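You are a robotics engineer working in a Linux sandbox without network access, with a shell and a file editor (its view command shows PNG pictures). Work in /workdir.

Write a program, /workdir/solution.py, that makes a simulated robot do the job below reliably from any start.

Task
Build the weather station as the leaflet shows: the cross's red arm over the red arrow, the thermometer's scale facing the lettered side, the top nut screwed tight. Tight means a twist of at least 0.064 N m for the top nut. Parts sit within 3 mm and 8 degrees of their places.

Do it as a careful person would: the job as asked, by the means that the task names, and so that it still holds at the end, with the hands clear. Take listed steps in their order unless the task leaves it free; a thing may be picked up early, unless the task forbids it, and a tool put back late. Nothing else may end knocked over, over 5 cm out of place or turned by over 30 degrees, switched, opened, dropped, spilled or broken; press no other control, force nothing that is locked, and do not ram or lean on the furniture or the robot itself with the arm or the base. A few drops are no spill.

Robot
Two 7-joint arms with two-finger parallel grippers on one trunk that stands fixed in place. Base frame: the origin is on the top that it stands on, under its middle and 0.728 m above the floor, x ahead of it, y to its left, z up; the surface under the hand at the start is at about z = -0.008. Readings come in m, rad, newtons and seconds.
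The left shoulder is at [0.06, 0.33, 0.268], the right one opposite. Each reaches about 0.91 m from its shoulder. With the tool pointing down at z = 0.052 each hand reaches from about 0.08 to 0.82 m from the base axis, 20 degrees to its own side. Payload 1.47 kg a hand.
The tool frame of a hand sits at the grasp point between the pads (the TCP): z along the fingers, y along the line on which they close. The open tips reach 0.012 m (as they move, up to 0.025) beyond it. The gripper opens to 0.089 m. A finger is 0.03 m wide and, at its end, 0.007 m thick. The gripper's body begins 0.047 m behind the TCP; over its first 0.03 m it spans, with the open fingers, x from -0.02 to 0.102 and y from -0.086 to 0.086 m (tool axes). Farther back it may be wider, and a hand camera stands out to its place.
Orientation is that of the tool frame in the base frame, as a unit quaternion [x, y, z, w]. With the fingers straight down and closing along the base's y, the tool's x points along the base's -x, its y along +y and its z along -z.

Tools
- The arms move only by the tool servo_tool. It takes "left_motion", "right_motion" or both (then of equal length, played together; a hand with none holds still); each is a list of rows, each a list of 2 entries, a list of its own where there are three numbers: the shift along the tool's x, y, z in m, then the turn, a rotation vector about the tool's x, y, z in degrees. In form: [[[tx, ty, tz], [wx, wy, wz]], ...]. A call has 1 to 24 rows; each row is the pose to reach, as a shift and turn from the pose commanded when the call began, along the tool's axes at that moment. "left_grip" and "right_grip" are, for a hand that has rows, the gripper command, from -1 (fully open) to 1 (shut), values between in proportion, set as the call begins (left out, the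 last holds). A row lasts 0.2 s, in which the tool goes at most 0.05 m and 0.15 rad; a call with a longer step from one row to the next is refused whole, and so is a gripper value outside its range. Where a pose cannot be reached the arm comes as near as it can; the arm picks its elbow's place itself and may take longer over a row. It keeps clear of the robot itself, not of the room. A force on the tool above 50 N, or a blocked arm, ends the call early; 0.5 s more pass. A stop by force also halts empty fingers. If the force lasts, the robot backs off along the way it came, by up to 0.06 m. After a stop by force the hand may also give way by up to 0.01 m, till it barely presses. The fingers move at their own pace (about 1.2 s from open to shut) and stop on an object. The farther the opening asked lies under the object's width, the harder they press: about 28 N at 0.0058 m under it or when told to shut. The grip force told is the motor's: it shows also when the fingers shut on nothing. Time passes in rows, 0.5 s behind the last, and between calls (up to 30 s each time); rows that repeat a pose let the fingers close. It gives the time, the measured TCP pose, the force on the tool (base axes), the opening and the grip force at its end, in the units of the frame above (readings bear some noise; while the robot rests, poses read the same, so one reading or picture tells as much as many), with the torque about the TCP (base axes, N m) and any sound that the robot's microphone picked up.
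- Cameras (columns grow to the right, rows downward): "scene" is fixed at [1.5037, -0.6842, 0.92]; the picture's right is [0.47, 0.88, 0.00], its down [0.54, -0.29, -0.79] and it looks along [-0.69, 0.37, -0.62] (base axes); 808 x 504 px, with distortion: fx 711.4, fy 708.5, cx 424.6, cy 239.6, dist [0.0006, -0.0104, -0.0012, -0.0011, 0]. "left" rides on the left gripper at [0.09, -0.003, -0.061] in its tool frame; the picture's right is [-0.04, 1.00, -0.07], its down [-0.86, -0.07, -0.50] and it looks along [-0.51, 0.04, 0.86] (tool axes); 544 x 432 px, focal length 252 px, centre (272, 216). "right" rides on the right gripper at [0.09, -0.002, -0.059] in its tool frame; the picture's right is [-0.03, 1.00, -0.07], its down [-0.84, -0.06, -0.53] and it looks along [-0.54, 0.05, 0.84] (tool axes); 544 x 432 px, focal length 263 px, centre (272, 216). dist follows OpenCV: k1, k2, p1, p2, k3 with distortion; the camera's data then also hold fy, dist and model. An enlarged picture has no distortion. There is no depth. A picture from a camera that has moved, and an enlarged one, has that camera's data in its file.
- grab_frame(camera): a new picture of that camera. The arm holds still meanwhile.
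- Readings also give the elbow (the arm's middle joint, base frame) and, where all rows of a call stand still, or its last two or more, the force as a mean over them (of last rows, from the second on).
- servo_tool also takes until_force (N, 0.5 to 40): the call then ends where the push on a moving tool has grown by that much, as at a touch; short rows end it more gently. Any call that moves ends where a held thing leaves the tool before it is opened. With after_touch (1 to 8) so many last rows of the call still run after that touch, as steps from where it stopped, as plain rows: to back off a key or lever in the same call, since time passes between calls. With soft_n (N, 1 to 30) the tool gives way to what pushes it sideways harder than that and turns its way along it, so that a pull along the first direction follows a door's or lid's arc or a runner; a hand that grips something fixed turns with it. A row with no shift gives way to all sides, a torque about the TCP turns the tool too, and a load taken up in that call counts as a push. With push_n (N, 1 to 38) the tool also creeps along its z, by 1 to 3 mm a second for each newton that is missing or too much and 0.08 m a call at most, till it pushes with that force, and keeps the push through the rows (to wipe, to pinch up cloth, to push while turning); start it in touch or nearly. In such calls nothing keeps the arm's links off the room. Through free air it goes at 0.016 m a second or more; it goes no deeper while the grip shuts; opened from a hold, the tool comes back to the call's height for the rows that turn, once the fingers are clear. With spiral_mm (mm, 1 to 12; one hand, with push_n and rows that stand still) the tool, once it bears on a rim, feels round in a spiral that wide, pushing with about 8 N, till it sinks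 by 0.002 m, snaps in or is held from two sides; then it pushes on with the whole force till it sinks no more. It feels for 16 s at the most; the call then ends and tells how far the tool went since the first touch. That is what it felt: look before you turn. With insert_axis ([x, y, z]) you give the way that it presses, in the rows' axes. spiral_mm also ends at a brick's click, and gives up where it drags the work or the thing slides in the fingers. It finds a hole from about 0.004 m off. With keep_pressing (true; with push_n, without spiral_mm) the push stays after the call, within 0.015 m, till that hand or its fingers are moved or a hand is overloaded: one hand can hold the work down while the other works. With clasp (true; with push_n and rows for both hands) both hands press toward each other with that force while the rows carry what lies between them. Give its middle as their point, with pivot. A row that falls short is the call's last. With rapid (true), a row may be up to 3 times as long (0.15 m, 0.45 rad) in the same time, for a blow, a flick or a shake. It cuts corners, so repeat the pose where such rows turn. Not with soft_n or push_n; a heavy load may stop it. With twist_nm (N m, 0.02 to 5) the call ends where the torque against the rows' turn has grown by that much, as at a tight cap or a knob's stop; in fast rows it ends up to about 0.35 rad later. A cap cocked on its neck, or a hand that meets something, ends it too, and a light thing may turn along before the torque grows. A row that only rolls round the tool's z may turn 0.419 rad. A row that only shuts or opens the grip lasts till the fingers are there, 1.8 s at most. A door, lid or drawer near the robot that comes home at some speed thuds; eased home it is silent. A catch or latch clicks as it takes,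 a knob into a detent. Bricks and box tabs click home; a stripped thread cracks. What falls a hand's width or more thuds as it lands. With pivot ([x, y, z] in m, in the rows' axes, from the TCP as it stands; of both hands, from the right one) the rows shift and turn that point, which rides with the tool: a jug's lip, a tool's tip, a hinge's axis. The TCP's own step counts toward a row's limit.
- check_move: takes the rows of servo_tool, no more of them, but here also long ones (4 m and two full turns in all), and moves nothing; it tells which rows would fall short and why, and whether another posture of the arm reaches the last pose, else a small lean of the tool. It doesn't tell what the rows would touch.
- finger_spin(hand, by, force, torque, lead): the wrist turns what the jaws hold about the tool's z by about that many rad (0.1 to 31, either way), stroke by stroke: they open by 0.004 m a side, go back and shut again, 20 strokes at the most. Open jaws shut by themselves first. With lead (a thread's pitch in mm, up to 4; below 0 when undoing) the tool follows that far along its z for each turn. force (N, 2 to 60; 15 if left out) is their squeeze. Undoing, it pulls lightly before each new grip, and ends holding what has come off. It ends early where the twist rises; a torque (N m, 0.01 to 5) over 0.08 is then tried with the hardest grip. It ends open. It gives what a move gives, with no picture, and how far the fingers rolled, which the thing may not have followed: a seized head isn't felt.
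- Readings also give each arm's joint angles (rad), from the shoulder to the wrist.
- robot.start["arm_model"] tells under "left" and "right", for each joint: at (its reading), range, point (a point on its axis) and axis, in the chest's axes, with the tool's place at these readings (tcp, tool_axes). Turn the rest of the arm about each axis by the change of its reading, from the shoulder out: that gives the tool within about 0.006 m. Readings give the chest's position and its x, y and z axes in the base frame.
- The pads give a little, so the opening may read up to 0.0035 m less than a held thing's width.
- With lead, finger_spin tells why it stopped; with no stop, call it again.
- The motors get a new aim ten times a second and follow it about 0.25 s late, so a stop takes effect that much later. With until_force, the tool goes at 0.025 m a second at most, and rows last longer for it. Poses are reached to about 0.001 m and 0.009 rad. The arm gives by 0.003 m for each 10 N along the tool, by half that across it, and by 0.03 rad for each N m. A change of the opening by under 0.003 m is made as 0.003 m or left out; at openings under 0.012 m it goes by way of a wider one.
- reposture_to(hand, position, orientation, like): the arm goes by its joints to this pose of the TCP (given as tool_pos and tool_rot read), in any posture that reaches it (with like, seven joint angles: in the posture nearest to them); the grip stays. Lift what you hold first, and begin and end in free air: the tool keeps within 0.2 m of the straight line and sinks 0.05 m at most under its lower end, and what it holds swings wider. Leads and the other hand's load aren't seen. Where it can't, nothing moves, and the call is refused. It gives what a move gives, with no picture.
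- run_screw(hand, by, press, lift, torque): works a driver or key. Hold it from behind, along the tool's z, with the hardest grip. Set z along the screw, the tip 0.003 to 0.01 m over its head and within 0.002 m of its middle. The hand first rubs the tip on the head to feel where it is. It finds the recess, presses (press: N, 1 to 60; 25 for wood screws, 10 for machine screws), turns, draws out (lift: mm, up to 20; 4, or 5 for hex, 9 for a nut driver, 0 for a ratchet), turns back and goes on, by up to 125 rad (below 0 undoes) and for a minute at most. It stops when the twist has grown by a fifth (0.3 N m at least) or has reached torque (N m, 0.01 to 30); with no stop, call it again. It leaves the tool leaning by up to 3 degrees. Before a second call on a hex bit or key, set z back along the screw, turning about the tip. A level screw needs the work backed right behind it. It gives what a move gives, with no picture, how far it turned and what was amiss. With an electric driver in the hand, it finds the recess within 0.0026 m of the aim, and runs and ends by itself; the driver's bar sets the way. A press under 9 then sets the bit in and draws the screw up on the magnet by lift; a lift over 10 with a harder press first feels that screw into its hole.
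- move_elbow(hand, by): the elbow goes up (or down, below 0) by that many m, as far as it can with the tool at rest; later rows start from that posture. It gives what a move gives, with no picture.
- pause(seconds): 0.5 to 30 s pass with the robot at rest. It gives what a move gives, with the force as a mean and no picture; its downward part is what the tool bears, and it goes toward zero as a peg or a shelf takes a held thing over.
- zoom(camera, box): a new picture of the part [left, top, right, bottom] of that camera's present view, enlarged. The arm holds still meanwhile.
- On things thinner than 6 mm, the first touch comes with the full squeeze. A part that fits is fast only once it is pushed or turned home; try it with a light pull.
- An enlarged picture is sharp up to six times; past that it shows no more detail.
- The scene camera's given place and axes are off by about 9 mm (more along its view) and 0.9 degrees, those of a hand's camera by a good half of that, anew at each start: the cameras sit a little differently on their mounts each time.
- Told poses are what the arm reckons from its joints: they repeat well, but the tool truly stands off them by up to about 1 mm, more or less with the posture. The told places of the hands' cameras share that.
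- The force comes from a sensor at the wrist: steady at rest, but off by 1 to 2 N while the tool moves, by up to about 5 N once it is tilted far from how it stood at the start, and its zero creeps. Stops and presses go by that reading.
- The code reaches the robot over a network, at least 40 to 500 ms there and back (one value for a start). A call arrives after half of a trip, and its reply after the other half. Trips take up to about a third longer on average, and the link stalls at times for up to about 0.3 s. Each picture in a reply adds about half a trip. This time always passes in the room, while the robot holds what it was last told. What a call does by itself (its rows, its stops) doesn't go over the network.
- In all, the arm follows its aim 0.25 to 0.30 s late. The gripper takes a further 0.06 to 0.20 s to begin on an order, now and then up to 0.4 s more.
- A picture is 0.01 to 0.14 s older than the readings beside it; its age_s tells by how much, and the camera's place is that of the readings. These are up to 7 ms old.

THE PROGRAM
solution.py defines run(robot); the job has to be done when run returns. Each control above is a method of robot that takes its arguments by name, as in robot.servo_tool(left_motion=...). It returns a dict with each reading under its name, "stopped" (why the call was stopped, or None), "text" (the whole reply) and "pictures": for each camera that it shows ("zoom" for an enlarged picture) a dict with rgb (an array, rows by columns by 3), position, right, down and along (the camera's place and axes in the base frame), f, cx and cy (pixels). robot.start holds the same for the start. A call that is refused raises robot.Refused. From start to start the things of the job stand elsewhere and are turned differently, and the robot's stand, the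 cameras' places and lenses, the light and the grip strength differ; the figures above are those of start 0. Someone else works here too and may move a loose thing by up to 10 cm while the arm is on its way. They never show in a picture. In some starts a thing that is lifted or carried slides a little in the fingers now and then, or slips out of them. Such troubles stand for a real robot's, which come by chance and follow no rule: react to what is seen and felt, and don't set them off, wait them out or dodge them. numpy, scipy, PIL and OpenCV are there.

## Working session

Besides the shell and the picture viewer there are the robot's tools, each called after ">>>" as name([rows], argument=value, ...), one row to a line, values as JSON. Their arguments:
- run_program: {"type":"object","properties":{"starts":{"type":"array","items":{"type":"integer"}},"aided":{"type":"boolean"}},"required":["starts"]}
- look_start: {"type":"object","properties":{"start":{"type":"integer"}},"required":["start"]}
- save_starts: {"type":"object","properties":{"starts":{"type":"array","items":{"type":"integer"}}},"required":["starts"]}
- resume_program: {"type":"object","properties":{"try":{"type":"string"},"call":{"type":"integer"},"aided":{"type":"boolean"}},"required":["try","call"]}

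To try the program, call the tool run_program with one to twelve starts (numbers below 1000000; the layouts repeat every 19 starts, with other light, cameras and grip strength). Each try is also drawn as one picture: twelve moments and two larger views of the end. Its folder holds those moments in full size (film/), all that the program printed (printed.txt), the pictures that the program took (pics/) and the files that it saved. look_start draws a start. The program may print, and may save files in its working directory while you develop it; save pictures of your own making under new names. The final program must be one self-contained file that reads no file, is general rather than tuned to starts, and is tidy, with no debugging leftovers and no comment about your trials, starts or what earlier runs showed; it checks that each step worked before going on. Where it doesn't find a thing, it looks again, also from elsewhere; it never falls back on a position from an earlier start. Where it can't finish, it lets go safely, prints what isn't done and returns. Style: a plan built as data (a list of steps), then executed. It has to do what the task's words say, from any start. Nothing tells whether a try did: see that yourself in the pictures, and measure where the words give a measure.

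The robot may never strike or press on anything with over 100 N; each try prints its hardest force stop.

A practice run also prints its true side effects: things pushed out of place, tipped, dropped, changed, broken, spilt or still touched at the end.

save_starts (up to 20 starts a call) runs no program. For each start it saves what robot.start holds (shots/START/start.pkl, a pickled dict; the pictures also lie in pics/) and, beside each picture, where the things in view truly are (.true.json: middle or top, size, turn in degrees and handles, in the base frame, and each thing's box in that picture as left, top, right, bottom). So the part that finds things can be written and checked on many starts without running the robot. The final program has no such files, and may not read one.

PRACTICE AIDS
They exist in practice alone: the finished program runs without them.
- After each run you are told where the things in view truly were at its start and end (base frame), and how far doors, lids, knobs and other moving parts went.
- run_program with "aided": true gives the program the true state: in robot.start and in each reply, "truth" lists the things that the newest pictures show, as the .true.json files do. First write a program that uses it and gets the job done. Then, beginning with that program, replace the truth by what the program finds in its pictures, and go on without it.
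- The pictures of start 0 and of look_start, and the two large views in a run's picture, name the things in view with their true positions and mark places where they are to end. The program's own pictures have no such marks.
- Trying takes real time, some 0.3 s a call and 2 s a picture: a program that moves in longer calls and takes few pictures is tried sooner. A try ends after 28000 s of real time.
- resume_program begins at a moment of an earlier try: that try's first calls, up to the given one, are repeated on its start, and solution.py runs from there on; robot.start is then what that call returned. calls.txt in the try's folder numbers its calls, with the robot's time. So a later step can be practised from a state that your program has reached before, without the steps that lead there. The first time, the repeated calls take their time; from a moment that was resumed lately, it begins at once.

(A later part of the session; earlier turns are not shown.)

```bash
cd /workdir; wc -l src/*.py; diff -u <(cat src_bak_0109/*.py) <(cat src/*.py)
```

```text
    14 src/00_head.py
   101 src/10_geometry.py
   169 src/20_shapes.py
   295 src/30_vision.py
   304 src/40_arm.py
   207 src/50_plan.py
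   443 src/60_site.py
   248 src/70_eyes.py
   469 src/80_builder.py
  2250 total
--- /dev/fd/63	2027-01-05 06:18:58.605819431 +0000
+++ /dev/fd/62	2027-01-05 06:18:58.605819431 +0000
@@ -276,7 +276,7 @@
              [circle(20.1, z) for z in range(26, 67, 8)], clear=True)
 FUNNEL = Shape([("blue", lathe((18, 9.5), (27.4, 21), (27.4, 31))), ("blue", lathe((16.4, 0), (16.4, 10)))],
                [(circle(25.4, 31), Z, None)])
-THERMOMETER = Shape([("orange", block((-15, 15), (-4, 4), (0, 90)))],
+THERMOMETER = Shape([("orange", fin([(-15, 90), (-15, 1.3), (-14.3, 0), (14.3, 0), (15, 1.3), (15, 90)], 8))],
                     [(apply(turn(X, 90), rectangle((-15, 15), (0, 90), 4)), -Y, "cream"),
                      (apply(turn(X, 90), circle(4, 4, y=25.5, sides=8)), -Y, "red")])
 THERMOMETER_HOLDER = Shape([("amber", block((-30, 30), (-18, 18), (-4, 13)))])
@@ -1176,9 +1176,11 @@
         return (abs(local) - np.ptp(shape.corners, axis=0) / 2)[:, :2].max(1).reshape(np.shape(points)[:-1])
 
     def ground(self, points, margin=0.0):
-        """The height of the base, the board or the table under each point."""
-        return (origin(self.base)[2] - BASE_HEIGHT * (self.outside("base", points) > margin)
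-                - BOARD_HEIGHT * (self.outside("board", points) > margin))
+        """The height of what is under each point: the table, the board, the base or a holder that is done with."""
+        slabs = [self.things["board"], self.things["base"]]
+        slabs += [self.holder(thing) for thing in self.known() if thing.fitted and thing.kind.holder]
+        return np.max([np.where(self.outside(slab.name, points) > margin, self.centre[2] - BOARD_HEIGHT,
+                                slab.corners[:, 2].max()) for slab in slabs], axis=0)
 
     def floor(self, points):
         """The height that a hand keeps above: that of the ground, plus the tallest thing not yet found."""
@@ -1506,15 +1508,23 @@
                 return 0, pose
             return agreement(shape, pose, view, bodies) - 0.03 * (rest != 0) - 0.5 * astray(middle), pose
 
+        def scour(rest):
+            """The spot that goes with the best fit of the whole outline, anywhere near where the thing was lost."""
+            guesses = shift(np.append(thing.lost_at[:2], height)) @ kind.attitudes(rest, 6) @ shift(-shape.middle)
+            return apply_one(lock_on(shape, guesses, view, [], 0.15, max(shape.radius / 32, MM))[1], anchor)
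+
         height = centre[2] + anchor[2] - shape.corners[:, 2].min()
         spots = blobs(view, colour, radius, height, centre, extent)
         if thing.name in PARTS:
             raised = view.lands(view.project(spots), height + BASE_HEIGHT)
-            on_base = np.flatnonzero(self.outside("base", raised) < 0)
-            spots = np.insert(spots, on_base, raised[on_base], axis=0)
+            perched = np.flatnonzero(self.ground(raised) > centre[2] + 0.01)
+            spots = np.insert(spots, perched, raised[perched], axis=0)
         spots = spots[view.shows(spots, bodies) & (astray(spots) < 0.17)]
+        spots = spots[np.argsort(astray(spots) > 0, kind="stable")][:kind.spot.rivals]
+        if thing.lost_at is not None and view.camera.name == "scene":
+            spots = itertools.chain(spots, map(scour, kind.rests))
         found = []
-        for spot in spots[np.argsort(astray(spots) > 0, kind="stable")][:kind.spot.rivals]:
+        for spot in spots:
             found.append(ranked(examine(spot, rest) for rest in kind.rests)[0])
             if found[-1][0] > max(SURE, shape.typical) and not shape.clear:
                 break
@@ -1676,18 +1686,20 @@
         pose = refine(shape, pose, [view], bodies, (0.003, 0.003, 0.0001, 1, 1, 5 * (thing.kind.period > 0)), FINE)
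         return agreement(shape, pose, view, bodies), pose
 
-    def track_load(self, arm, views):
-        """Finds how the arm's upright load sits between the pads. It is taken not to have slid unless it clearly has.
-        Gives (agreement, pose in the tool's frame)."""
+    def track_load(self, arm, views, roughly=None):
+        """Finds how the arm's upright load sits between the pads, where that may be roughly known.
+        Else it is taken not to have slid unless it clearly has. Gives (agreement, pose in the tool's frame)."""
         shape, pinch, view = arm.load.shape, arm.grip.pinch, views[0]
         tool = view.told @ inv(arm.mount)
-        guess = tool @ arm.held
+        guess = tool @ (arm.held if roughly is None else roughly)
         axes = shift(apply_one(guess, pinch)) @ turn(Z, heading(tool[:3, 1]) - 90)
         up, roll = -tool[:3, 2], 8 * arm.grip.rolls
         widest = roll * max(arm.offers, 1) ** 2
         turned = lock_on(shape, guess @ turn(Z, np.arange(-widest, widest + 1, 2)), view, [], 0.003, 0.5 * MM, up)[1]
         steady = refine(shape, shift(origin(guess - turned)) @ turned, views, [],
                         (0.002, 0.001, 0.0002, 0.1, 0.3, roll), FINE[1:], axes, [turned] * len(views))
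+        if roughly is not None:
+            return agreement(shape, steady, view, []), inv(tool) @ steady
         drops, swings = block(np.arange(-24, 7, 3) * MM, range(-20, 21, 4)).T
         guesses = shift(np.outer(drops, up)) @ axes @ turn(Y, swings) @ inv(axes) @ guess
         slid = [refine(shape, pose, views, [], (0.002, 0.001, 0.002, 0.1, 2, roll), FINE, axes)
@@ -1700,6 +1712,20 @@
         score, pose = ranked(found)[0]
         return score, inv(tool) @ pose
 
+    def track_load_from_aside(self, arm):
+        """Finds by the scene camera how the arm's load has swung and slid between the pads; a very short slide
+        may be that camera's error. Gives the pose in the tool's frame, or None if it is not plain to see."""
+        shape, tool, bodies = arm.load.shape, arm.tool, self.site.bodies(arm.load)
+        view = self.look(self.scene, arm.load.corners, 0.03)
+        pinch = shift(apply_one(arm.held, arm.grip.pinch))
+        guesses = tool @ pinch @ turn(Y, range(-30, 31)) @ inv(pinch) @ arm.held
+        pose = lock_on(shape, guesses, view, bodies, 0.02, 0.6 * MM, tool[:3, 1])[1]
+        pose = refine(shape, pose, [view], bodies, (0.003, 0, 0.003, 0, 3, 0), FINE, tool @ pinch)
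+        if abs(unit(origin(pose - view.eye)) @ tool[:3, 1]) < 0.2 or agreement(shape, pose, view, bodies) < SURE:
+            return None
+        slip = apply_one(inv(tool @ pinch) @ pose, arm.grip.pinch)
+        return shift(-slip * ramp(norm(slip), 4 * MM, 2 * MM)) @ inv(tool) @ pose
+
     def track_base(self, view):
         """Follows the base and what is built on it, which can slide a little on the board. Gives the agreement."""
         base, bodies = self.site.base, self.site.bodies(self.site.things["base"])
@@ -2059,9 +2085,10 @@
         return seats[costs.argmin()], lifts[costs.argmin()]
 
     def weigh_up(self, arm, views):
-        """Measures how the upright load sits in the fingers."""
+        """Measures how the upright load sits in the fingers. The hand's camera sees the thermometer only edge-on."""
         arm.check_load()
-        score, held = self.eyes.track_load(arm, [self.eyes.look(arm.camera, arm.load.corners, 0.012), *views])
+        roughly = self.eyes.track_load_from_aside(arm) if arm.load.name == "thermometer" else None
+        score, held = self.eyes.track_load(arm, [self.eyes.look(arm.camera, arm.load.corners, 0.012), *views], roughly)
         if score < GLIMPSED and self.site.daring < 1:
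             arm.offers = OFFERS
             raise Trouble(f"it is not clear how the {arm.load.name} sits in the fingers")
```

```bash
cd /workdir; cat src/00_head.py src/70_eyes.py
```

```text
"""Builds the weather station of the leaflet with two arms, a scene camera and two hand cameras."""

import itertools
from dataclasses import dataclass, field, replace
from functools import cached_property, lru_cache

import cv2
import numpy as np
from numpy.linalg import inv, norm
from scipy.ndimage import gaussian_filter1d, maximum_filter
from scipy.spatial import ConvexHull, KDTree
from scipy.spatial.distance import cdist
from scipy.spatial.transform import Rotation

# ---------------------------------------------------------------------------
# The eyes: taking pictures, and correcting beliefs by them.
# ---------------------------------------------------------------------------

FINE = (3 * MM, 1.5 * MM, 0.8 * MM, 0.6 * MM)


class Eyes:
    def __init__(self, link, site):
        self.link, self.site = link, site
        self.scene = Camera("scene", link.readings["pictures"]["scene"])

    def outlook(self, camera):
        """The camera's whole view as it stands now, but with no new picture."""
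        view = View.of(camera.picture, camera)
        for arm in self.site.arms:
            view.limbs.append((gripper_shape(round(arm.opening, 3)), arm.tool))
            if arm.camera is camera:
                view.told = arm.tool @ arm.mount
            else:
                view.limbs.append((Balls(arm.link_balls(arm.joints[None])[0]), np.eye(4)))
        return view

    def zoom(self, whole, low, high):
        box = np.round(np.clip([low, high], 0, whole.size)).astype(int).ravel().tolist()
        picture = self.link.call("zoom", camera=whole.camera.name, box=box)["pictures"]["zoom"]
        return View.of(picture, whole.camera, whole.limbs)

    def look(self, camera, points, border):
        """A new picture of some points, with a border in metres."""
        whole = self.outlook(camera)
        pixels, margin = whole.project(points), border / whole.grain(points.mean(0))
        low, high = np.clip([pixels.min(0) - margin, pixels.max(0) + margin], 0, whole.size)
        size = whole.size * np.clip(((high - low) / whole.size).max(), 1 / 6, 1)
        low = np.clip((low + high - size) / 2, 0, whole.size - size)
        return self.zoom(whole, low, low + size)

    def panorama(self, camera, tiles):
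        """A new picture of the camera's whole view, put together from tiles x tiles enlarged ones."""
        whole = self.outlook(camera)
        wide = replace(whole, rgb=np.zeros((*whole.size[::-1] * tiles, 3), np.uint8),
                       focal=whole.focal * tiles, centre=(whole.centre + 0.5) * tiles - 0.5)
        for cell in np.ndindex(tiles, tiles):
            low = whole.size * cell / tiles
            tile = self.zoom(whole, low - whole.size / 130, low + whole.size * (1 / tiles + 1 / 130))
            scale = wide.focal / tile.focal
            cv2.warpAffine(tile.rgb, np.column_stack([np.diag(scale), wide.centre - scale * tile.centre]),
                           tuple(wide.size), wide.rgb, cv2.INTER_LINEAR, cv2.BORDER_TRANSPARENT)
            wide.told = tile.told
        return wide

    def base_agreement(self, pose, view):
        """How well a view shows the base at a pose, with all other things moved along with it."""
        move = pose @ inv(self.site.base)
        bodies = [(shape, move @ other) for shape, other in self.site.bodies(self.site.things["base"])]
        return agreement(BASE, pose, view, bodies)

    def base_as_seen(self, shape, view, bodies):
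        """The pose at which a view of a camera that is not yet calibrated shows the base."""
        depths, turns = block(np.arange(-3, 4) * 0.012, range(-2, 3)).T
        locked, fitted = self.site.base, []
        for span in (0.05, 0.015, 0.015):
            guesses = shift(np.outer(depths, unit(origin(locked - view.eye)))) @ locked @ turn(Z, turns)
            locked = lock_on(BASE, guesses, view, bodies, span, 2 * MM)[1]
            fitted.append(refine(shape, locked, [view], bodies, (0.01, 0.01, 0.01, 1, 1, 1), (8 * MM, 4 * MM, *FINE)))
        return max(fitted, key=lambda pose: self.base_agreement(pose, view))

    def calibrate(self, views, shape, error):
        """Corrects the views' camera, which may be off by the error (m, degrees), by the base, which is level.
        Gives the base's pose."""
        base, bodies = self.site.base, self.site.bodies(self.site.things["base"])
        spread = np.repeat([error[0], 2 * error[0], np.radians(error[1]), 0.02, 0, np.radians(2)], (2, 1, 3, 3, 2, 1))
        poses = [self.base_as_seen(shape, view, bodies) for view in views]

        def place(x, view):
            return view.eye @ inv(view.told @ nudge(x[:6] * spread[:6])) @ base @ nudge(x[6:] * spread[6:])

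        x = fit(shape, views, place, 12, bodies, (2 * MM, 2 * MM, 1.5 * MM, MM), 100, poses) * spread
        camera, base = views[0].camera, base @ nudge(x[6:])
        camera.correction = nudge(x[:6])
        if min(self.base_agreement(base, view) for view in views) < SURE - 0.4 * self.site.daring:
            raise Trouble(f"the {camera.name} camera does not show the base clearly")
        samples = []
        for view in views:
            points = apply(base, BOARD.skin[BOARD.normal[:, 2] > 0.9])
            u, v = np.round(view.project(points[view.shows(points, [(BASE, base)])])).astype(int).T
            samples.append(view.rgb[v, u])
        camera.grey = np.median(np.vstack(samples), axis=0)
        return base

    def track(self, thing, guess, views, span):
        """Follows a loose thing that lies within the span of the guess in the last view.
        It is taken to rest flat on the ground unless it clearly doesn't. Gives (agreement, pose)."""
        shape, view, bodies = thing.shape, views[-1], self.site.bodies(thing)
        turning = thing.kind.period > 0 or 10 < lean(guess) < 170
        guesses = about(apply_one(guess, shape.middle), turn(Z, np.arange(-12, 13, 4) if turning else [0])) @ guess
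        locked = lock_on(shape, guesses, view, bodies, min(span, shape.radius), max(shape.radius / 60, 0.6 * MM))[1]
        free = refine(shape, locked, [view], bodies, (0.01, 0.01, 0.004, 3, 3, 5 * turning), FINE[:2])
        free = refine(shape, free, views, bodies, (0.005, 0.005, 0.005, 6, 6, 3 * turning), FINE)
        found = [(agreement(shape, free, view, bodies) - 0.06, free)]
        holder = self.site.holder(thing)
        whole = thing.kind.packed.shape if holder and norm(origin(holder.pose - free)) < 0.02 else shape
        for pose in (locked, free):
            pose = self.site.laid(whole, levelled(pose, shape.middle, thing.kind.rests), shape.middle, view)
            pose = refine(shape, pose, views, bodies, (0.005, 0.005, 0.0004, *[thing.kind.play] * 2, 3 * turning), FINE)
            found.append((agreement(shape, pose, view, bodies), pose))
        return ranked(found)[0]

    def sharpen(self, thing, view):
        """Corrects the pose of a large thing on the table, which a search gives only roughly."""
        guesses = about(thing.middle, turn(Z, np.arange(-4, 5))) @ thing.pose
        locked = lock_on(thing.shape, guesses, view, [], 0.02, 2 * MM)[1]
        thing.pose = refine(thing.shape, locked, [view], [], (0.01, 0.01, 0.001, 0.3, 0.3, 3), (6 * MM, *FINE))

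    def identify(self, thing, point, views):
        """Finds a thing that may lie or lean any way near the point, in views from several sides.
        Gives (agreement, pose)."""
        shape, bodies = thing.shape, self.site.bodies(thing)
        twins = [other.middle for other in self.site.known(thing) if other.kind is thing.kind]
        grain = max(shape.radius / 60, MM)

        def rate(middle, attitudes, span):
            poses, places = attitudes @ shift(-shape.middle), middle + block(*[np.linspace(-span, span, 29)] * 3)
            scores = joint_scores(shape, shift(middle) @ poses, views, [], places - middle, grain)
            heights = places[:, 2] - self.site.ground(places, -shape.radius)
            scores -= lowest_point(poses, shape.corners)[:, None] + heights < -MM - span / 8
            for twin in twins:
                scores -= norm(places - twin, axis=1) < shape.radius
            return ranked(zip(scores.max(1), attitudes, places[scores.argmax(1)]))

        found = []
        for rest in thing.kind.rests:
            starts = []
            for _, attitude, middle in rate(point, thing.kind.attitudes(rest, 6), 0.03):
                if all(norm(rotvec_of(attitude.T @ other)) > 0.6 for other, _ in starts):
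                    starts.append((attitude, middle))
            for attitude, middle in starts[:2]:
                for step in (3, 14, 14, 8, 8, 4, 4, 2, 2):
                    _, attitude, middle = rate(middle, attitude @ wobbles(step), 14 * grain)[0]
                pose = refine(shape, shift(middle) @ attitude @ shift(-shape.middle), views, bodies,
                              (0.005, 0.005, 0.005, 8, 8, 8), FINE)
                score = np.mean([agreement(shape, pose, view, bodies) for view in views])
                points = apply(pose, shape.cloud)
                afloat = abs((points[:, 2] - self.site.ground(points, -3 * MM)).min())
                found.append((score - 0.015 * (lean(pose) > 100) - 0.05 * ramp(afloat, 2 * MM, 9 * MM), score, pose))
        return ranked(found)[0][1:]

    def track_seated(self, thing, seat, view):
        """Follows a part that should be at the height of its seat. Gives (agreement, pose)."""
        shape, bodies = thing.shape, self.site.bodies(thing)
        guesses = seat @ turn(Z, np.arange(-24, 25, 4) if thing.kind.period else [0])
        pose = lock_on(shape, guesses, view, bodies, 0.015, max(shape.radius / 60, 0.6 * MM))[1]
        pose = refine(shape, pose, [view], bodies, (0.003, 0.003, 0.0001, 1, 1, 5 * (thing.kind.period > 0)), FINE)
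        return agreement(shape, pose, view, bodies), pose

    def track_load(self, arm, views, roughly=None):
        """Finds how the arm's upright load sits between the pads, where that may be roughly known.
        Else it is taken not to have slid unless it clearly has. Gives (agreement, pose in the tool's frame)."""
        shape, pinch, view = arm.load.shape, arm.grip.pinch, views[0]
        tool = view.told @ inv(arm.mount)
        guess = tool @ (arm.held if roughly is None else roughly)
        axes = shift(apply_one(guess, pinch)) @ turn(Z, heading(tool[:3, 1]) - 90)
        up, roll = -tool[:3, 2], 8 * arm.grip.rolls
        widest = roll * max(arm.offers, 1) ** 2
        turned = lock_on(shape, guess @ turn(Z, np.arange(-widest, widest + 1, 2)), view, [], 0.003, 0.5 * MM, up)[1]
        steady = refine(shape, shift(origin(guess - turned)) @ turned, views, [],
                        (0.002, 0.001, 0.0002, 0.1, 0.3, roll), FINE[1:], axes, [turned] * len(views))
        if roughly is not None:
            return agreement(shape, steady, view, []), inv(tool) @ steady
        drops, swings = block(np.arange(-24, 7, 3) * MM, range(-20, 21, 4)).T
        guesses = shift(np.outer(drops, up)) @ axes @ turn(Y, swings) @ inv(axes) @ guess
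        slid = [refine(shape, pose, views, [], (0.002, 0.001, 0.002, 0.1, 2, roll), FINE, axes)
                for _, pose in ranked(slide(shape, guesses, view, [], 0.015, 0.6 * MM, up))[:3]]
        found = []
        for pose in (steady, *slid):
            sideways = abs(apply_one(inv(axes) @ pose, pinch)[0])
            doubt = 0.04 * (pose is not steady) + 0.12 * ramp(sideways, MM, 5 * MM)
            found.append((agreement(shape, pose, view, []) - doubt, pose))
        score, pose = ranked(found)[0]
        return score, inv(tool) @ pose

    def track_load_from_aside(self, arm):
        """Finds by the scene camera how the arm's load has swung and slid between the pads; a very short slide
        may be that camera's error. Gives the pose in the tool's frame, or None if it is not plain to see."""
        shape, tool, bodies = arm.load.shape, arm.tool, self.site.bodies(arm.load)
        view = self.look(self.scene, arm.load.corners, 0.03)
        pinch = shift(apply_one(arm.held, arm.grip.pinch))
        guesses = tool @ pinch @ turn(Y, range(-30, 31)) @ inv(pinch) @ arm.held
        pose = lock_on(shape, guesses, view, bodies, 0.02, 0.6 * MM, tool[:3, 1])[1]
        pose = refine(shape, pose, [view], bodies, (0.003, 0, 0.003, 0, 3, 0), FINE, tool @ pinch)
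        if abs(unit(origin(pose - view.eye)) @ tool[:3, 1]) < 0.2 or agreement(shape, pose, view, bodies) < SURE:
            return None
        slip = apply_one(inv(tool @ pinch) @ pose, arm.grip.pinch)
        return shift(-slip * ramp(norm(slip), 4 * MM, 2 * MM)) @ inv(tool) @ pose

    def track_base(self, view):
        """Follows the base and what is built on it, which can slide a little on the board. Gives the agreement."""
        base, bodies = self.site.base, self.site.bodies(self.site.things["base"])
        locked = lock_on(BASE, base @ turn(Z, np.arange(-4, 5)), view, bodies, 0.03, 2 * MM)[1]
        found = [(agreement(BASE, base, view, bodies) + 0.04, base)]
        for guess, doubt in ((base, 0), (locked, 0.02)):
            pose = refine(BASE, guess, [view], bodies, (0.005, 0.005, 0, 0, 0, 2), FINE[:3])
            found.append((agreement(BASE, pose, view, bodies) - doubt, pose))
        score, pose = ranked(found)[0]
        if score > SEEN and norm(apply(pose - base, BASE.corners), axis=1).max() > 2 * MM:
            self.site.move_base(pose)
        return score

    def track_socket(self, thing, views, arm):
        """Corrects the pose of the base, or of a thing that stands in it with a little play, past the arm's load."""
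        play = 0.1 if thing.name == "base" else 1
        spread = (0.001, 0.001, 0.0004, play, play, 3 * play * (thing.kind.period > 0))
        views = [replace(view, limbs=[*view.limbs, (arm.load.shape, view.told @ inv(arm.mount) @ arm.held)])
                 for view in views]
        shape, bodies = thing.shape, self.site.bodies(thing, arm.load)
        offsets = block(*[np.arange(-6, 6.1, 0.5) * MM] * 2, [0])
        offset = offsets[joint_scores(shape, [thing.pose], views, bodies, offsets, 0.5 * MM).argmax()]
        found = []
        for guess, reaches, doubt in ((thing.pose, (5 * MM, *FINE), 0), (shift(offset) @ thing.pose, FINE[1:], 0.02)):
            pose = refine(shape, guess, views, bodies, spread, reaches, guess)
            found.append((np.mean([agreement(shape, pose, view, bodies) for view in views]) - doubt, pose))
        return ranked(found)[0][1]

    def read_scale(self, thermometer, view):
        """Turns the belief about the upright thermometer so that its scale is on its -y, with the bulb near its foot.
        Gives the side that the view shows: "scale", "back" or None."""
        pose, bodies = thermometer.pose, self.site.bodies(thermometer)
        score, locked = lock_on(THERMOMETER, pose @ turn(Z, (0, 180)), view, bodies, 0.008, 0.7 * MM)
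        seen_at = shift(origin(locked - pose)) @ pose
        facing = unit(apply_one(inv(pose), origin(view.eye)) - THERMOMETER.middle)[1]
        face = block(range(-10, 11), [4 * np.sign(facing)], range(21, 76)) * MM
        face = face[view.shows(apply(seen_at, face), bodies)]
        if score < SEEN or abs(facing) < 0.25 or len(face) < 600:
            return None
        u, v = np.round(view.project(apply(seen_at, face))).astype(int).T
        tinted = view.hsv[v, u, 1] > 0.56
        if 0.33 < tinted.mean() < 0.67:
            return None
        side = "scale" if tinted.mean() < 0.5 else "back"
        if (side == "scale") == (facing > 0):
            pose = pose @ turn(Z, 180)
        bulb, top = (tinted[abs(face[:, 2] - z * MM) < 5 * MM] for z in (25.5, 64.5))
        if side == "scale" and len(bulb) >= len(top) > 100 and top.mean() > bulb.mean() + 0.12:
            pose = pose @ about(THERMOMETER.middle, turn(Y, 180))
        thermometer.pose = pose
        return side
```

```bash
cd /workdir; cat src/80_builder.py
```

```text
# ---------------------------------------------------------------------------
# The builder: carries out the plan, and checks each step.
# ---------------------------------------------------------------------------

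ATTEMPTS = 18   # at one step
OFFERS = 3      # of a part to its socket with one hold
PECKS = 14
SPOTS = block(*[np.arange(-4.5, 4.6, 0.25) * MM] * 2, [0])     # where a socket may truly lie, from where it is seen
HITS = ramp(cdist(SPOTS, SPOTS), 0.9 * MM, 0.1 * MM)           # how likely an aim at one spot finds it at another


class Builder:
    def __init__(self, robot):
        self.link = Link(robot)
        self.arms = [Arm(self.link, side) for side in ("left", "right")]
        self.site = Site(self.arms)
        self.eyes = Eyes(self.link, self.site)
        self.things = self.site.things
        self.first_view = None

    # Moving about.

    def travel(self, arm, goal, *onward):
        """Takes the tool to the goal, in a posture that also suits the poses that come after it."""
        path = self.site.route(arm, goal)
        if path is None:
            raise Trouble(f"there is no clear way for the {arm.side} arm")
        arm.swivel_to(self.site.swivel_for(arm, [*path, *onward]))
        arm.follow(path)
        if arm.load:
            arm.load.pose = arm.tool @ arm.held

    def park(self, arm):
        if norm(origin(arm.tool) - origin(arm.rest)) > 0.02:
            self.travel(arm, arm.rest)
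            arm.swivel_to(REST_SWIVEL)

    def employ(self, arm):
        """Gives the site to this arm, whose camera is calibrated on the base the first time.
        All beliefs move to where this arm reckons them. Gives that move."""
        for other in self.arms:
            if other is not arm:
                self.park(other)
        if arm.board is None:
            views = []
            for tool in self.site.varied_lookouts(arm, origin(self.site.base), 4, axes_of):
                self.travel(arm, tool)
                views.append(self.eyes.look(arm.camera, self.things["base"].corners, 0.03))
            base = self.eyes.calibrate(views, BASE, (0.005, 0.5))
            arm.board = base @ inv(self.site.base) @ self.things["board"].pose
        scene, move = self.eyes.outlook(self.eyes.scene), self.site.rebase(arm.board)
        scene.camera.correction = inv(scene.told) @ move @ scene.eye
        return move

    def nearest_arm(self, point):
        return min(self.arms, key=lambda arm: arm.reluctance(point))

    # Finding things.

    def survey(self):
        """Lifts the arms out of the way and finds the base, the leaflet and all parts."""
        if self.first_view is None:
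            for arm in self.arms:
                arm.glide(shift(Z * max(0.34 - origin(arm.tool)[2], 0)) @ arm.tool)
            for arm in self.arms:
                arm.reposture(arm.rest, REST_SWIVEL)
            self.first_view = self.find_site()
        for thing in list(self.things.values()):
            if thing.pose is None:
                self.find(thing, views=[self.first_view])

    def find_site(self):
        """Finds the base, and all that is plain to see round it. Gives the view that showed them."""
        for camera in (self.eyes.scene, *[arm.camera for arm in self.arms]):
            view = self.eyes.panorama(camera, 3)
            found = self.site.search(self.things["base"], view, np.array([0.45, 0, 0]), 0.7)
            if found and found[0][0] > SEEN:
                break
        else:
            raise Trouble("the base is not in sight")
        self.things["base"].pose = self.things["board"].pose = levelled(found[0][1])
        self.site.rebase(self.eyes.calibrate([view], BASE + BOARD, (0.007, 0.9)))
        for thing in list(self.things.values()):
            if thing.pose is None and not thing.shape.clear:
                for score, pose in self.site.search(thing, view, self.site.centre, 0.65)[:1]:
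                    enough = SEEN if thing.name in FIXTURES else max(SURE, thing.kind.spot.decoy + 0.06)
                    if score > enough and lean(pose) < 10:
                        self.site.note(thing, pose)
        if self.things["leaflet"].pose is not None:
            self.eyes.sharpen(self.things["leaflet"], view)
        return view

    def sweep(self, near):
        """New views of the site: from the scene camera with the arms away, then from the hands."""
        for arm in self.arms:
            self.park(arm)
        yield self.eyes.panorama(self.eyes.scene, 3)
        spots = apply(self.site.base, block((-0.3, 0, 0.3), (-0.08, 0.14), [-BASE_HEIGHT]))
        for spot in [near, *sorted(spots, key=lambda spot: norm(spot - near))]:
            arm = self.nearest_arm(spot)
            for tool in self.site.varied_lookouts(arm, spot, 2, origin):
                self.employ(arm)
                self.travel(arm, tool)
                yield self.eyes.panorama(arm.camera, 2)

    def likely_points(self, thing, views):
        """Where the thing's middle may be, going by the given views and then by new ones.
        What may be a mere shadow comes last, unless it lies where the thing was lost."""
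        board, doubtful = self.things["board"], []
        near = self.site.centre if thing.lost_at is None else np.append(thing.lost_at[:2], self.site.centre[2])
        for view in itertools.chain(views, self.sweep(near)):
            likely = []
            for score, pose in self.site.search(thing, view, self.site.centre, 0.65):
                distance, point = norm(origin(pose) - near), apply_one(inv(board.pose) @ pose, thing.shape.middle)
                plausible = score > thing.kind.spot.decoy or (thing.lost_at is not None and distance < 0.1)
                (likely if plausible else doubtful).append((score - 0.3 * max(distance, 0.1), point))
            yield from (apply_one(board.pose, point) for _, point in ranked(likely)[:3])
        yield from (apply_one(board.pose, point) for _, point in ranked(doubtful))

    def find(self, thing, hints=(), views=()):
        """Seeks a thing at the hinted points and then in pictures, until a look from all sides bears it out."""
        board, tried, found = self.things["board"], [], []
        for count, point in enumerate(itertools.chain(hints, self.likely_points(thing, views)), 1):
            if all(norm(point - other) > 0.015 for other in tried):
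                tried.append(point)
                score, pose = self.examine(thing, point)
                found.append((score, inv(board.pose) @ pose))
            enough = max(thing.shape.typical - 0.02 * min(count, len(found) + 2), thing.kind.spot.decoy)
            if ranked(found)[0][0] > enough or len(found) == 12:
                break
        if not found or ranked(found)[0][0] < SEEN:
            raise Trouble(f"the {thing.name} is nowhere to be seen")
        self.site.note(thing, board.pose @ ranked(found)[0][1])

    def close_views(self, thing, point, count):
        """New views of a point from several sides."""
        arm = self.nearest_arm(point)
        point = apply_one(self.employ(arm), point)
        for tool in self.site.varied_lookouts(arm, point, count, origin):
            self.travel(arm, tool)
            yield point, self.eyes.look(arm.camera, point[None], thing.shape.radius + 0.03)

    def examine(self, thing, point):
        points, views = zip(*self.close_views(thing, point, 3))
        return self.eyes.identify(thing, points[0], views)

    def look_round(self, arm, thing):
        """Corrects the poses of a thing's neighbours, as far as the hand's camera sees them."""
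        for other in self.site.neighbours(thing):
            score, pose = self.eyes.track(other, other.pose, [self.eyes.look(arm.camera, other.corners, 0.02)], 0.008)
            if score > SEEN:
                other.pose = pose

    def inspect(self, thing):
        """Makes sure of a thing and its neighbours by a close look."""
        arm = self.nearest_arm(thing.middle)
        self.employ(arm)
        self.travel(arm, self.site.best_lookout(arm, thing))
        self.sight(arm, thing, [], 0.025)
        self.look_round(arm, thing)

    def sight(self, arm, thing, views, span):
        """Adds a close view of a loose thing to the views and corrects its pose."""
        views.append(self.eyes.look(arm.camera, thing.corners, span + 0.005))
        score, pose = self.eyes.track(thing, thing.pose, views, span)
        if score < SEEN:
            thing.lose()
            raise Trouble(f"the {thing.name} was not where it had been")
        thing.pose = pose

    def find_scale(self, thermometer):
        """Makes out which way round the upright thermometer stands."""
        sides = [self.eyes.read_scale(thermometer, self.eyes.look(self.eyes.scene, thermometer.corners, 0.02))]
        views = self.close_views(thermometer, thermometer.middle, 4)
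        while "scale" not in sides and len(sides) <= 4:
            sides.append(self.eyes.read_scale(thermometer, next(views)[1]))
        if not any(sides):
            thermometer.lose()
            raise Trouble("the thermometer's scale is not to be made out")

    # Taking things up and setting them down.

    def grasp(self, thing, transfer):
        """Takes hold of a thing as planned, looking at it twice on the way."""
        arm, grip, grasp, opening = transfer.arm, transfer.grip, transfer.grasp, transfer.opening
        self.employ(arm)
        arm.set_opening(opening)
        self.travel(arm, thing.pose @ grasp @ shift(-STANDOFF * Z), thing.pose @ grasp)
        self.look_round(arm, thing)
        thing.poor_grasps.append(thing.pose @ grasp)
        thing.tried_grips.append(grip)
        views = []
        for span, back in ((0.02, 0.035), (0.004, 0.012)):
            self.sight(arm, thing, views, span)
            if not np.isfinite(self.site.pick_effort(arm, thing, grasp[None], opening)[0]):
                raise Trouble(f"the {thing.name} has to be taken another way")
            arm.approach(thing.pose @ grasp @ shift(-max(back, (grip.depth + 12) * MM) * Z))
        arm.approach(thing.pose @ grasp)
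        if grip.sink:
            arm.feel(thing.pose @ grasp @ shift(grip.sink * MM * Z), 2, 0.7 * MM)
        arm.set_opening(grip.opening(-grip.squeeze))
        if not arm.holds(grip):
            arm.set_opening(opening)
            thing.lose()
            raise Trouble(f"the jaws did not close on the {thing.name}")
        thing.poor_grasps.pop()
        arm.load, arm.grip, arm.held, arm.offers = thing, grip, inv(grasp), 0

    def lift(self, arm):
        arm.glide(shift(self.site.way_out(arm.load) * Z) @ arm.tool, 0.008)

    def let_go(self, arm):
        thing, arm.load = arm.load, None
        thing.pose = arm.tool @ arm.held
        arm.set_opening(arm.grip.opening(LET_GO))
        return thing

    def withdraw(self, arm):
        """Draws the open fingers out from round a thing, and then up."""
        arm.glide(arm.tool @ shift(-0.025 * Z), 0.008)
        arm.glide(shift(0.03 * Z) @ arm.tool, 0.012)

    def set_down(self, arm):
        """Leaves the load on a free place. What may tip or roll, or would not fit, has to be looked at anew."""
        thing = arm.load
        for tool in self.site.ways_down(arm):
            if self.site.route(arm, shift(0.05 * Z) @ tool) is not None:
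                break
        else:
            raise Trouble(f"there is nowhere to set the {thing.name} down")
        self.travel(arm, shift(0.05 * Z) @ tool, tool)
        if thing.kind.holder and lean(goal := tool @ arm.held) < 1:
            self.weigh_up(arm, [])
            tool = goal @ inv(arm.held)
            arm.glide(shift(0.04 * Z) @ tool, 0.01)
        arm.feel(shift(-5 * MM * Z) @ tool, 3)
        self.let_go(arm)
        self.withdraw(arm)
        if arm.offers > OFFERS or lean(thing.pose) > 8 and thing.name != "thermometer":
            thing.lose()

    def drag(self, thing):
        """Draws a thing that offers no proper grip toward free space, by whatever the jaws can get round."""
        for arm in sorted(self.arms, key=lambda arm: arm.reluctance(thing.middle)):
            if way := self.site.plan_drag(arm, thing):
                break
        else:
            raise Trouble(f"no arm can get at the {thing.name}")
        tool, opening, pull = way
        tool = self.employ(arm) @ tool
        arm.set_opening(opening)
        self.travel(arm, tool @ shift(-STANDOFF * Z), tool, shift(pull) @ tool)
        thing.lose()
        arm.approach(tool)
        arm.set_opening(0)
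        arm.feel(shift(pull) @ tool, 3, 3 * MM)
        arm.set_opening(opening)
        thing.lost_at += (origin(arm.tool) - origin(tool)) * (1, 1, 0)
        self.withdraw(arm)

    def locate(self, step):
        """Makes sure that it is known where and how the step's part lies."""
        thing = self.things[step.part]
        if thing.pose is None:
            hints = [thing.lost_at, apply_one(self.site.seat(step), thing.shape.middle * Z)]
            if norm((hints[0] - hints[1])[:2]) > 0.03:
                hints = hints[:int(hints[0][2] - self.site.centre[2] < thing.shape.radius)]
            self.find(thing, hints)
        if thing.name == "thermometer" and abs(thing.pose[2, 2]) > 0.9:
            self.find_scale(thing)

    def fetch(self, step):
        """Gets hold of the step's part with a hand that can fit it, by way of other places if need be."""
        thing = self.things[step.part]
        for attempt in range(6):
            if transfer := self.site.plan_fitting(step):
                self.grasp(thing, transfer)
                return transfer.arm
            if attempt == 0:
                self.inspect(thing)
            elif transfer := self.site.plan_relay(thing):
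                self.grasp(thing, transfer)
                self.lift(transfer.arm)
                self.set_down(transfer.arm)
            elif self.site.daring:
                self.drag(thing)
            else:
                break
            self.locate(step)
        raise Trouble(f"no arm can bring the {thing.name} to its place")

    # Fitting things.

    def choose_way_in(self, arm, step):
        """The seat, and the height above it to let go at, that suit the present grasp best."""
        seats, lifts, costs = self.site.ways_in(step)
        goals = shift(np.outer(lifts, Z)) @ seats
        costs = costs + self.site.put_effort(arm, arm.load, arm.grip, inv(arm.held), goals, step.way + HOVER)
        costs += 0.004 * abs(arm.to_polar(goals @ inv(arm.held))[:, 3] - arm.to_polar(arm.tool)[3])
        askew = step.screwed and tilt(arm.held) > 5
        if askew or arm.grip.spare or arm.offers > OFFERS or not np.isfinite(costs.min()):
            self.set_down(arm)
            raise Trouble(f"the {step.part} has to be taken anew")
        return seats[costs.argmin()], lifts[costs.argmin()]

    def weigh_up(self, arm, views):
        """Measures how the upright load sits in the fingers. The hand's camera sees the thermometer only edge-on."""
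        arm.check_load()
        roughly = self.eyes.track_load_from_aside(arm) if arm.load.name == "thermometer" else None
        score, held = self.eyes.track_load(arm, [self.eyes.look(arm.camera, arm.load.corners, 0.012), *views], roughly)
        if score < GLIMPSED and self.site.daring < 1:
            arm.offers = OFFERS
            raise Trouble(f"it is not clear how the {arm.load.name} sits in the fingers")
        before, arm.held = arm.held, held
        if norm(apply(held - before, [0 * Z, 0.05 * Z]), axis=1).max() > 6 * MM:
            raise Trouble(f"the {arm.load.name} has moved in the fingers")

    def find_base(self):
        base = self.things["base"]
        for view in self.sweep(origin(base.pose)):
            for score, pose in self.site.search(base, view, self.site.centre, 0.2)[:1]:
                if score > SEEN:
                    return self.site.move_base(levelled(pose))
        raise Trouble("the base is not in sight")

    def aim(self, arm, step):
        """Holds the part to either side of its socket and measures both. Gives its seat and where to let go."""
        thing, socket = arm.load, self.things[step.onto]
        arm.offers += 1
        seat, lift = self.choose_way_in(arm, step)
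        believed = socket.pose
        hovers = shift((step.way + HOVER) * Z) @ seat @ inv(arm.held) @ shift(np.outer((0.02, -0.02, 0), Y))
        roomy = np.isfinite(self.site.put_effort(arm, thing, arm.grip, np.eye(4), hovers, 0)) | (False, False, True)
        first, *others = hovers[roomy][:2]
        self.travel(arm, first, seat @ inv(arm.held))
        score = self.eyes.track_base(self.eyes.look(arm.camera, self.things["base"].corners, 0.04))
        if score < SEEN and arm.offers == 1:
            self.find_base()
            raise Trouble("the base had to be sought")

        def look():
            marks = [origin(seat), apply_one(seat, step.way * Z), origin(arm.tool @ arm.held)]
            return self.eyes.look(arm.camera, np.array(marks), 0.03)

        views = [look()]
        self.weigh_up(arm, views)
        for tool in others:
            arm.glide(tool, 0.01)
            views.append(look())
        move = self.eyes.track_socket(socket, views, arm) @ inv(believed)
        return move @ seat @ turn(Z, 0 if step.onto == "base" else -heading(move[:3, 0])), lift

    def insert(self, arm, step):
        """Lowers the part to its seat. Where it catches, it is lifted a little and tried at the next likeliest spot."""
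        seat, lift = self.aim(arm, step)
        enough = step.way + 3 * MM if step.screwed else max(step.free_way, lift + 2 * MM)
        end = step.way - 4 * MM if step.screwed else lift or -4 * MM

        def tool(spot, height):
            return seat @ shift(spot + height * Z) @ inv(arm.held)

        arm.glide(tool(0 * Z, step.way + HOVER - 5 * MM), 0.01)
        sight = unit(origin(inv(arm.held) @ arm.mount) * (1, 1, 0))     # along it, the camera judges least well
        odds = (1 + (norm(SPOTS - 0.35 * np.outer(SPOTS @ sight, sight), axis=1) / MM) ** 2) ** -2.5
        height = step.way + 6 * MM
        for _ in range(PECKS * arm.offers):
            spot = SPOTS[np.argmax(HITS @ odds)]
            arm.glide(tool(spot, height + 2 * MM), 0.008)
            if not arm.feel(tool(spot, max(end, step.free_way - 2 * MM)), 2.5, 0.7 * MM):
                arm.feel(tool(spot, end), 3.5)
            foot = origin(inv(seat) @ arm.tool @ arm.held)
            spot, height = foot * (1, 1, 0), foot[2]
            arm.check_load()
            if height < enough:
                return seat
            odds *= 0.15 + ramp(norm(SPOTS - spot, axis=1) - step.play(height), -0.4 * MM, 0.2 * MM)
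            arm.servo([tool(spot, height + 2 * MM)])
        raise Trouble(f"the {step.part} did not go home")

    def screw_tight(self, arm, seat):
        """Spins the nut down its thread until it is tight. A nut that sticks high up is backed off."""
        for _ in range(5):
            reply = self.link.call("finger_spin", hand=arm.side, by=25, torque=NUT_TORQUE, lead=THREAD_PITCH)
            if reply["stopped"]:
                break
        if origin(inv(seat) @ arm.tool @ arm.held)[2] > 4 * MM:
            self.link.call("finger_spin", hand=arm.side, by=-25, lead=-THREAD_PITCH)
            raise Trouble("the nut did not run down its thread")
        if "torque asked for" not in (reply["stopped"] or ""):
            raise Trouble("the nut did not come tight")

    def check(self, arm, step, seat):
        """Looks whether the part sits where it should."""
        thing = self.things[step.part]
        view = self.eyes.look(arm.camera, apply(seat, thing.shape.corners), 0.025)
        score, thing.pose = self.eyes.track_seated(thing, seat, view)
        if score < SEEN or not self.site.in_place(step, seat):
            thing.lose()
            raise Trouble(f"the {thing.name} does not seem to sit in its place")
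        self.locate(step)
        if norm(rotvec_of(inv(seat) @ thing.pose)) > np.pi / 2:
            raise Trouble(f"the {thing.name} is the wrong way round")

    def carry_out(self, step):
        thing = self.things[step.part]
        arm, seat = next((arm for arm in self.arms if arm.load), None), None
        if arm is None:
            self.locate(step)
            if self.site.in_place(step, self.site.seat(step)) and not step.screwed:
                return
            arm = self.fetch(step)
            seat = self.site.seat(step)
            if not step.screwed or norm(origin(seat) - origin(thing.pose)) > step.way + 2 * MM:
                seat = None
                self.lift(arm)
        if seat is None:
            seat = self.insert(arm, step)
        if step.screwed:
            self.screw_tight(arm, seat)
        self.let_go(arm)
        arm.glide(shift((apply_one(seat, (step.way + HOVER) * Z) - origin(thing.pose)) * Z) @ arm.tool, 0.012)
        self.check(arm, step, seat)

    def recover(self):
        """Notes what the hands have lost in a trouble, and draws them clear."""
        clear = 0.2 + (0 if self.site.base is None else origin(self.site.base)[2])
        for arm in self.arms:
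            if arm.load and not arm.holds(arm.grip):
                self.let_go(arm).lose()
            if (rise := min(clear - origin(arm.tool)[2], 0.13)) > 0.01:
                arm.servo(arm.line(shift(rise * Z) @ arm.tool, 0.01))

    def persist(self, task, *arguments):
        """Tries a task again and again, with smaller margins and, now and then, newly calibrated cameras."""
        for attempt in range(ATTEMPTS):
            self.site.daring = ramp(attempt, 1, 4)
            for arm in self.arms:
                if attempt % 5 == 4 and not arm.load:
                    arm.board = None
            try:
                if attempt:
                    self.recover()
                task(*arguments)
                return True
            except Trouble as trouble:
                print(f"Trouble: {trouble}")
        return False

    def stand_clear(self):
        for arm in self.arms:
            if arm.load:
                self.set_down(arm)
            self.park(arm)

    def build(self):
        if self.persist(self.survey):
            for step in PLAN:
                if not self.persist(self.carry_out, step):
                    self.persist(self.recover)
                    break
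                self.things[step.part].fitted = True
                print(f"The {step.part} is in its place.")
            self.persist(self.stand_clear)
        undone = [step.part for step in PLAN if not self.things[step.part].fitted]
        print(f"Not fitted: {', '.join(undone)}." if undone else "The weather station is built.")


def run(robot):
    Builder(robot).build()
```

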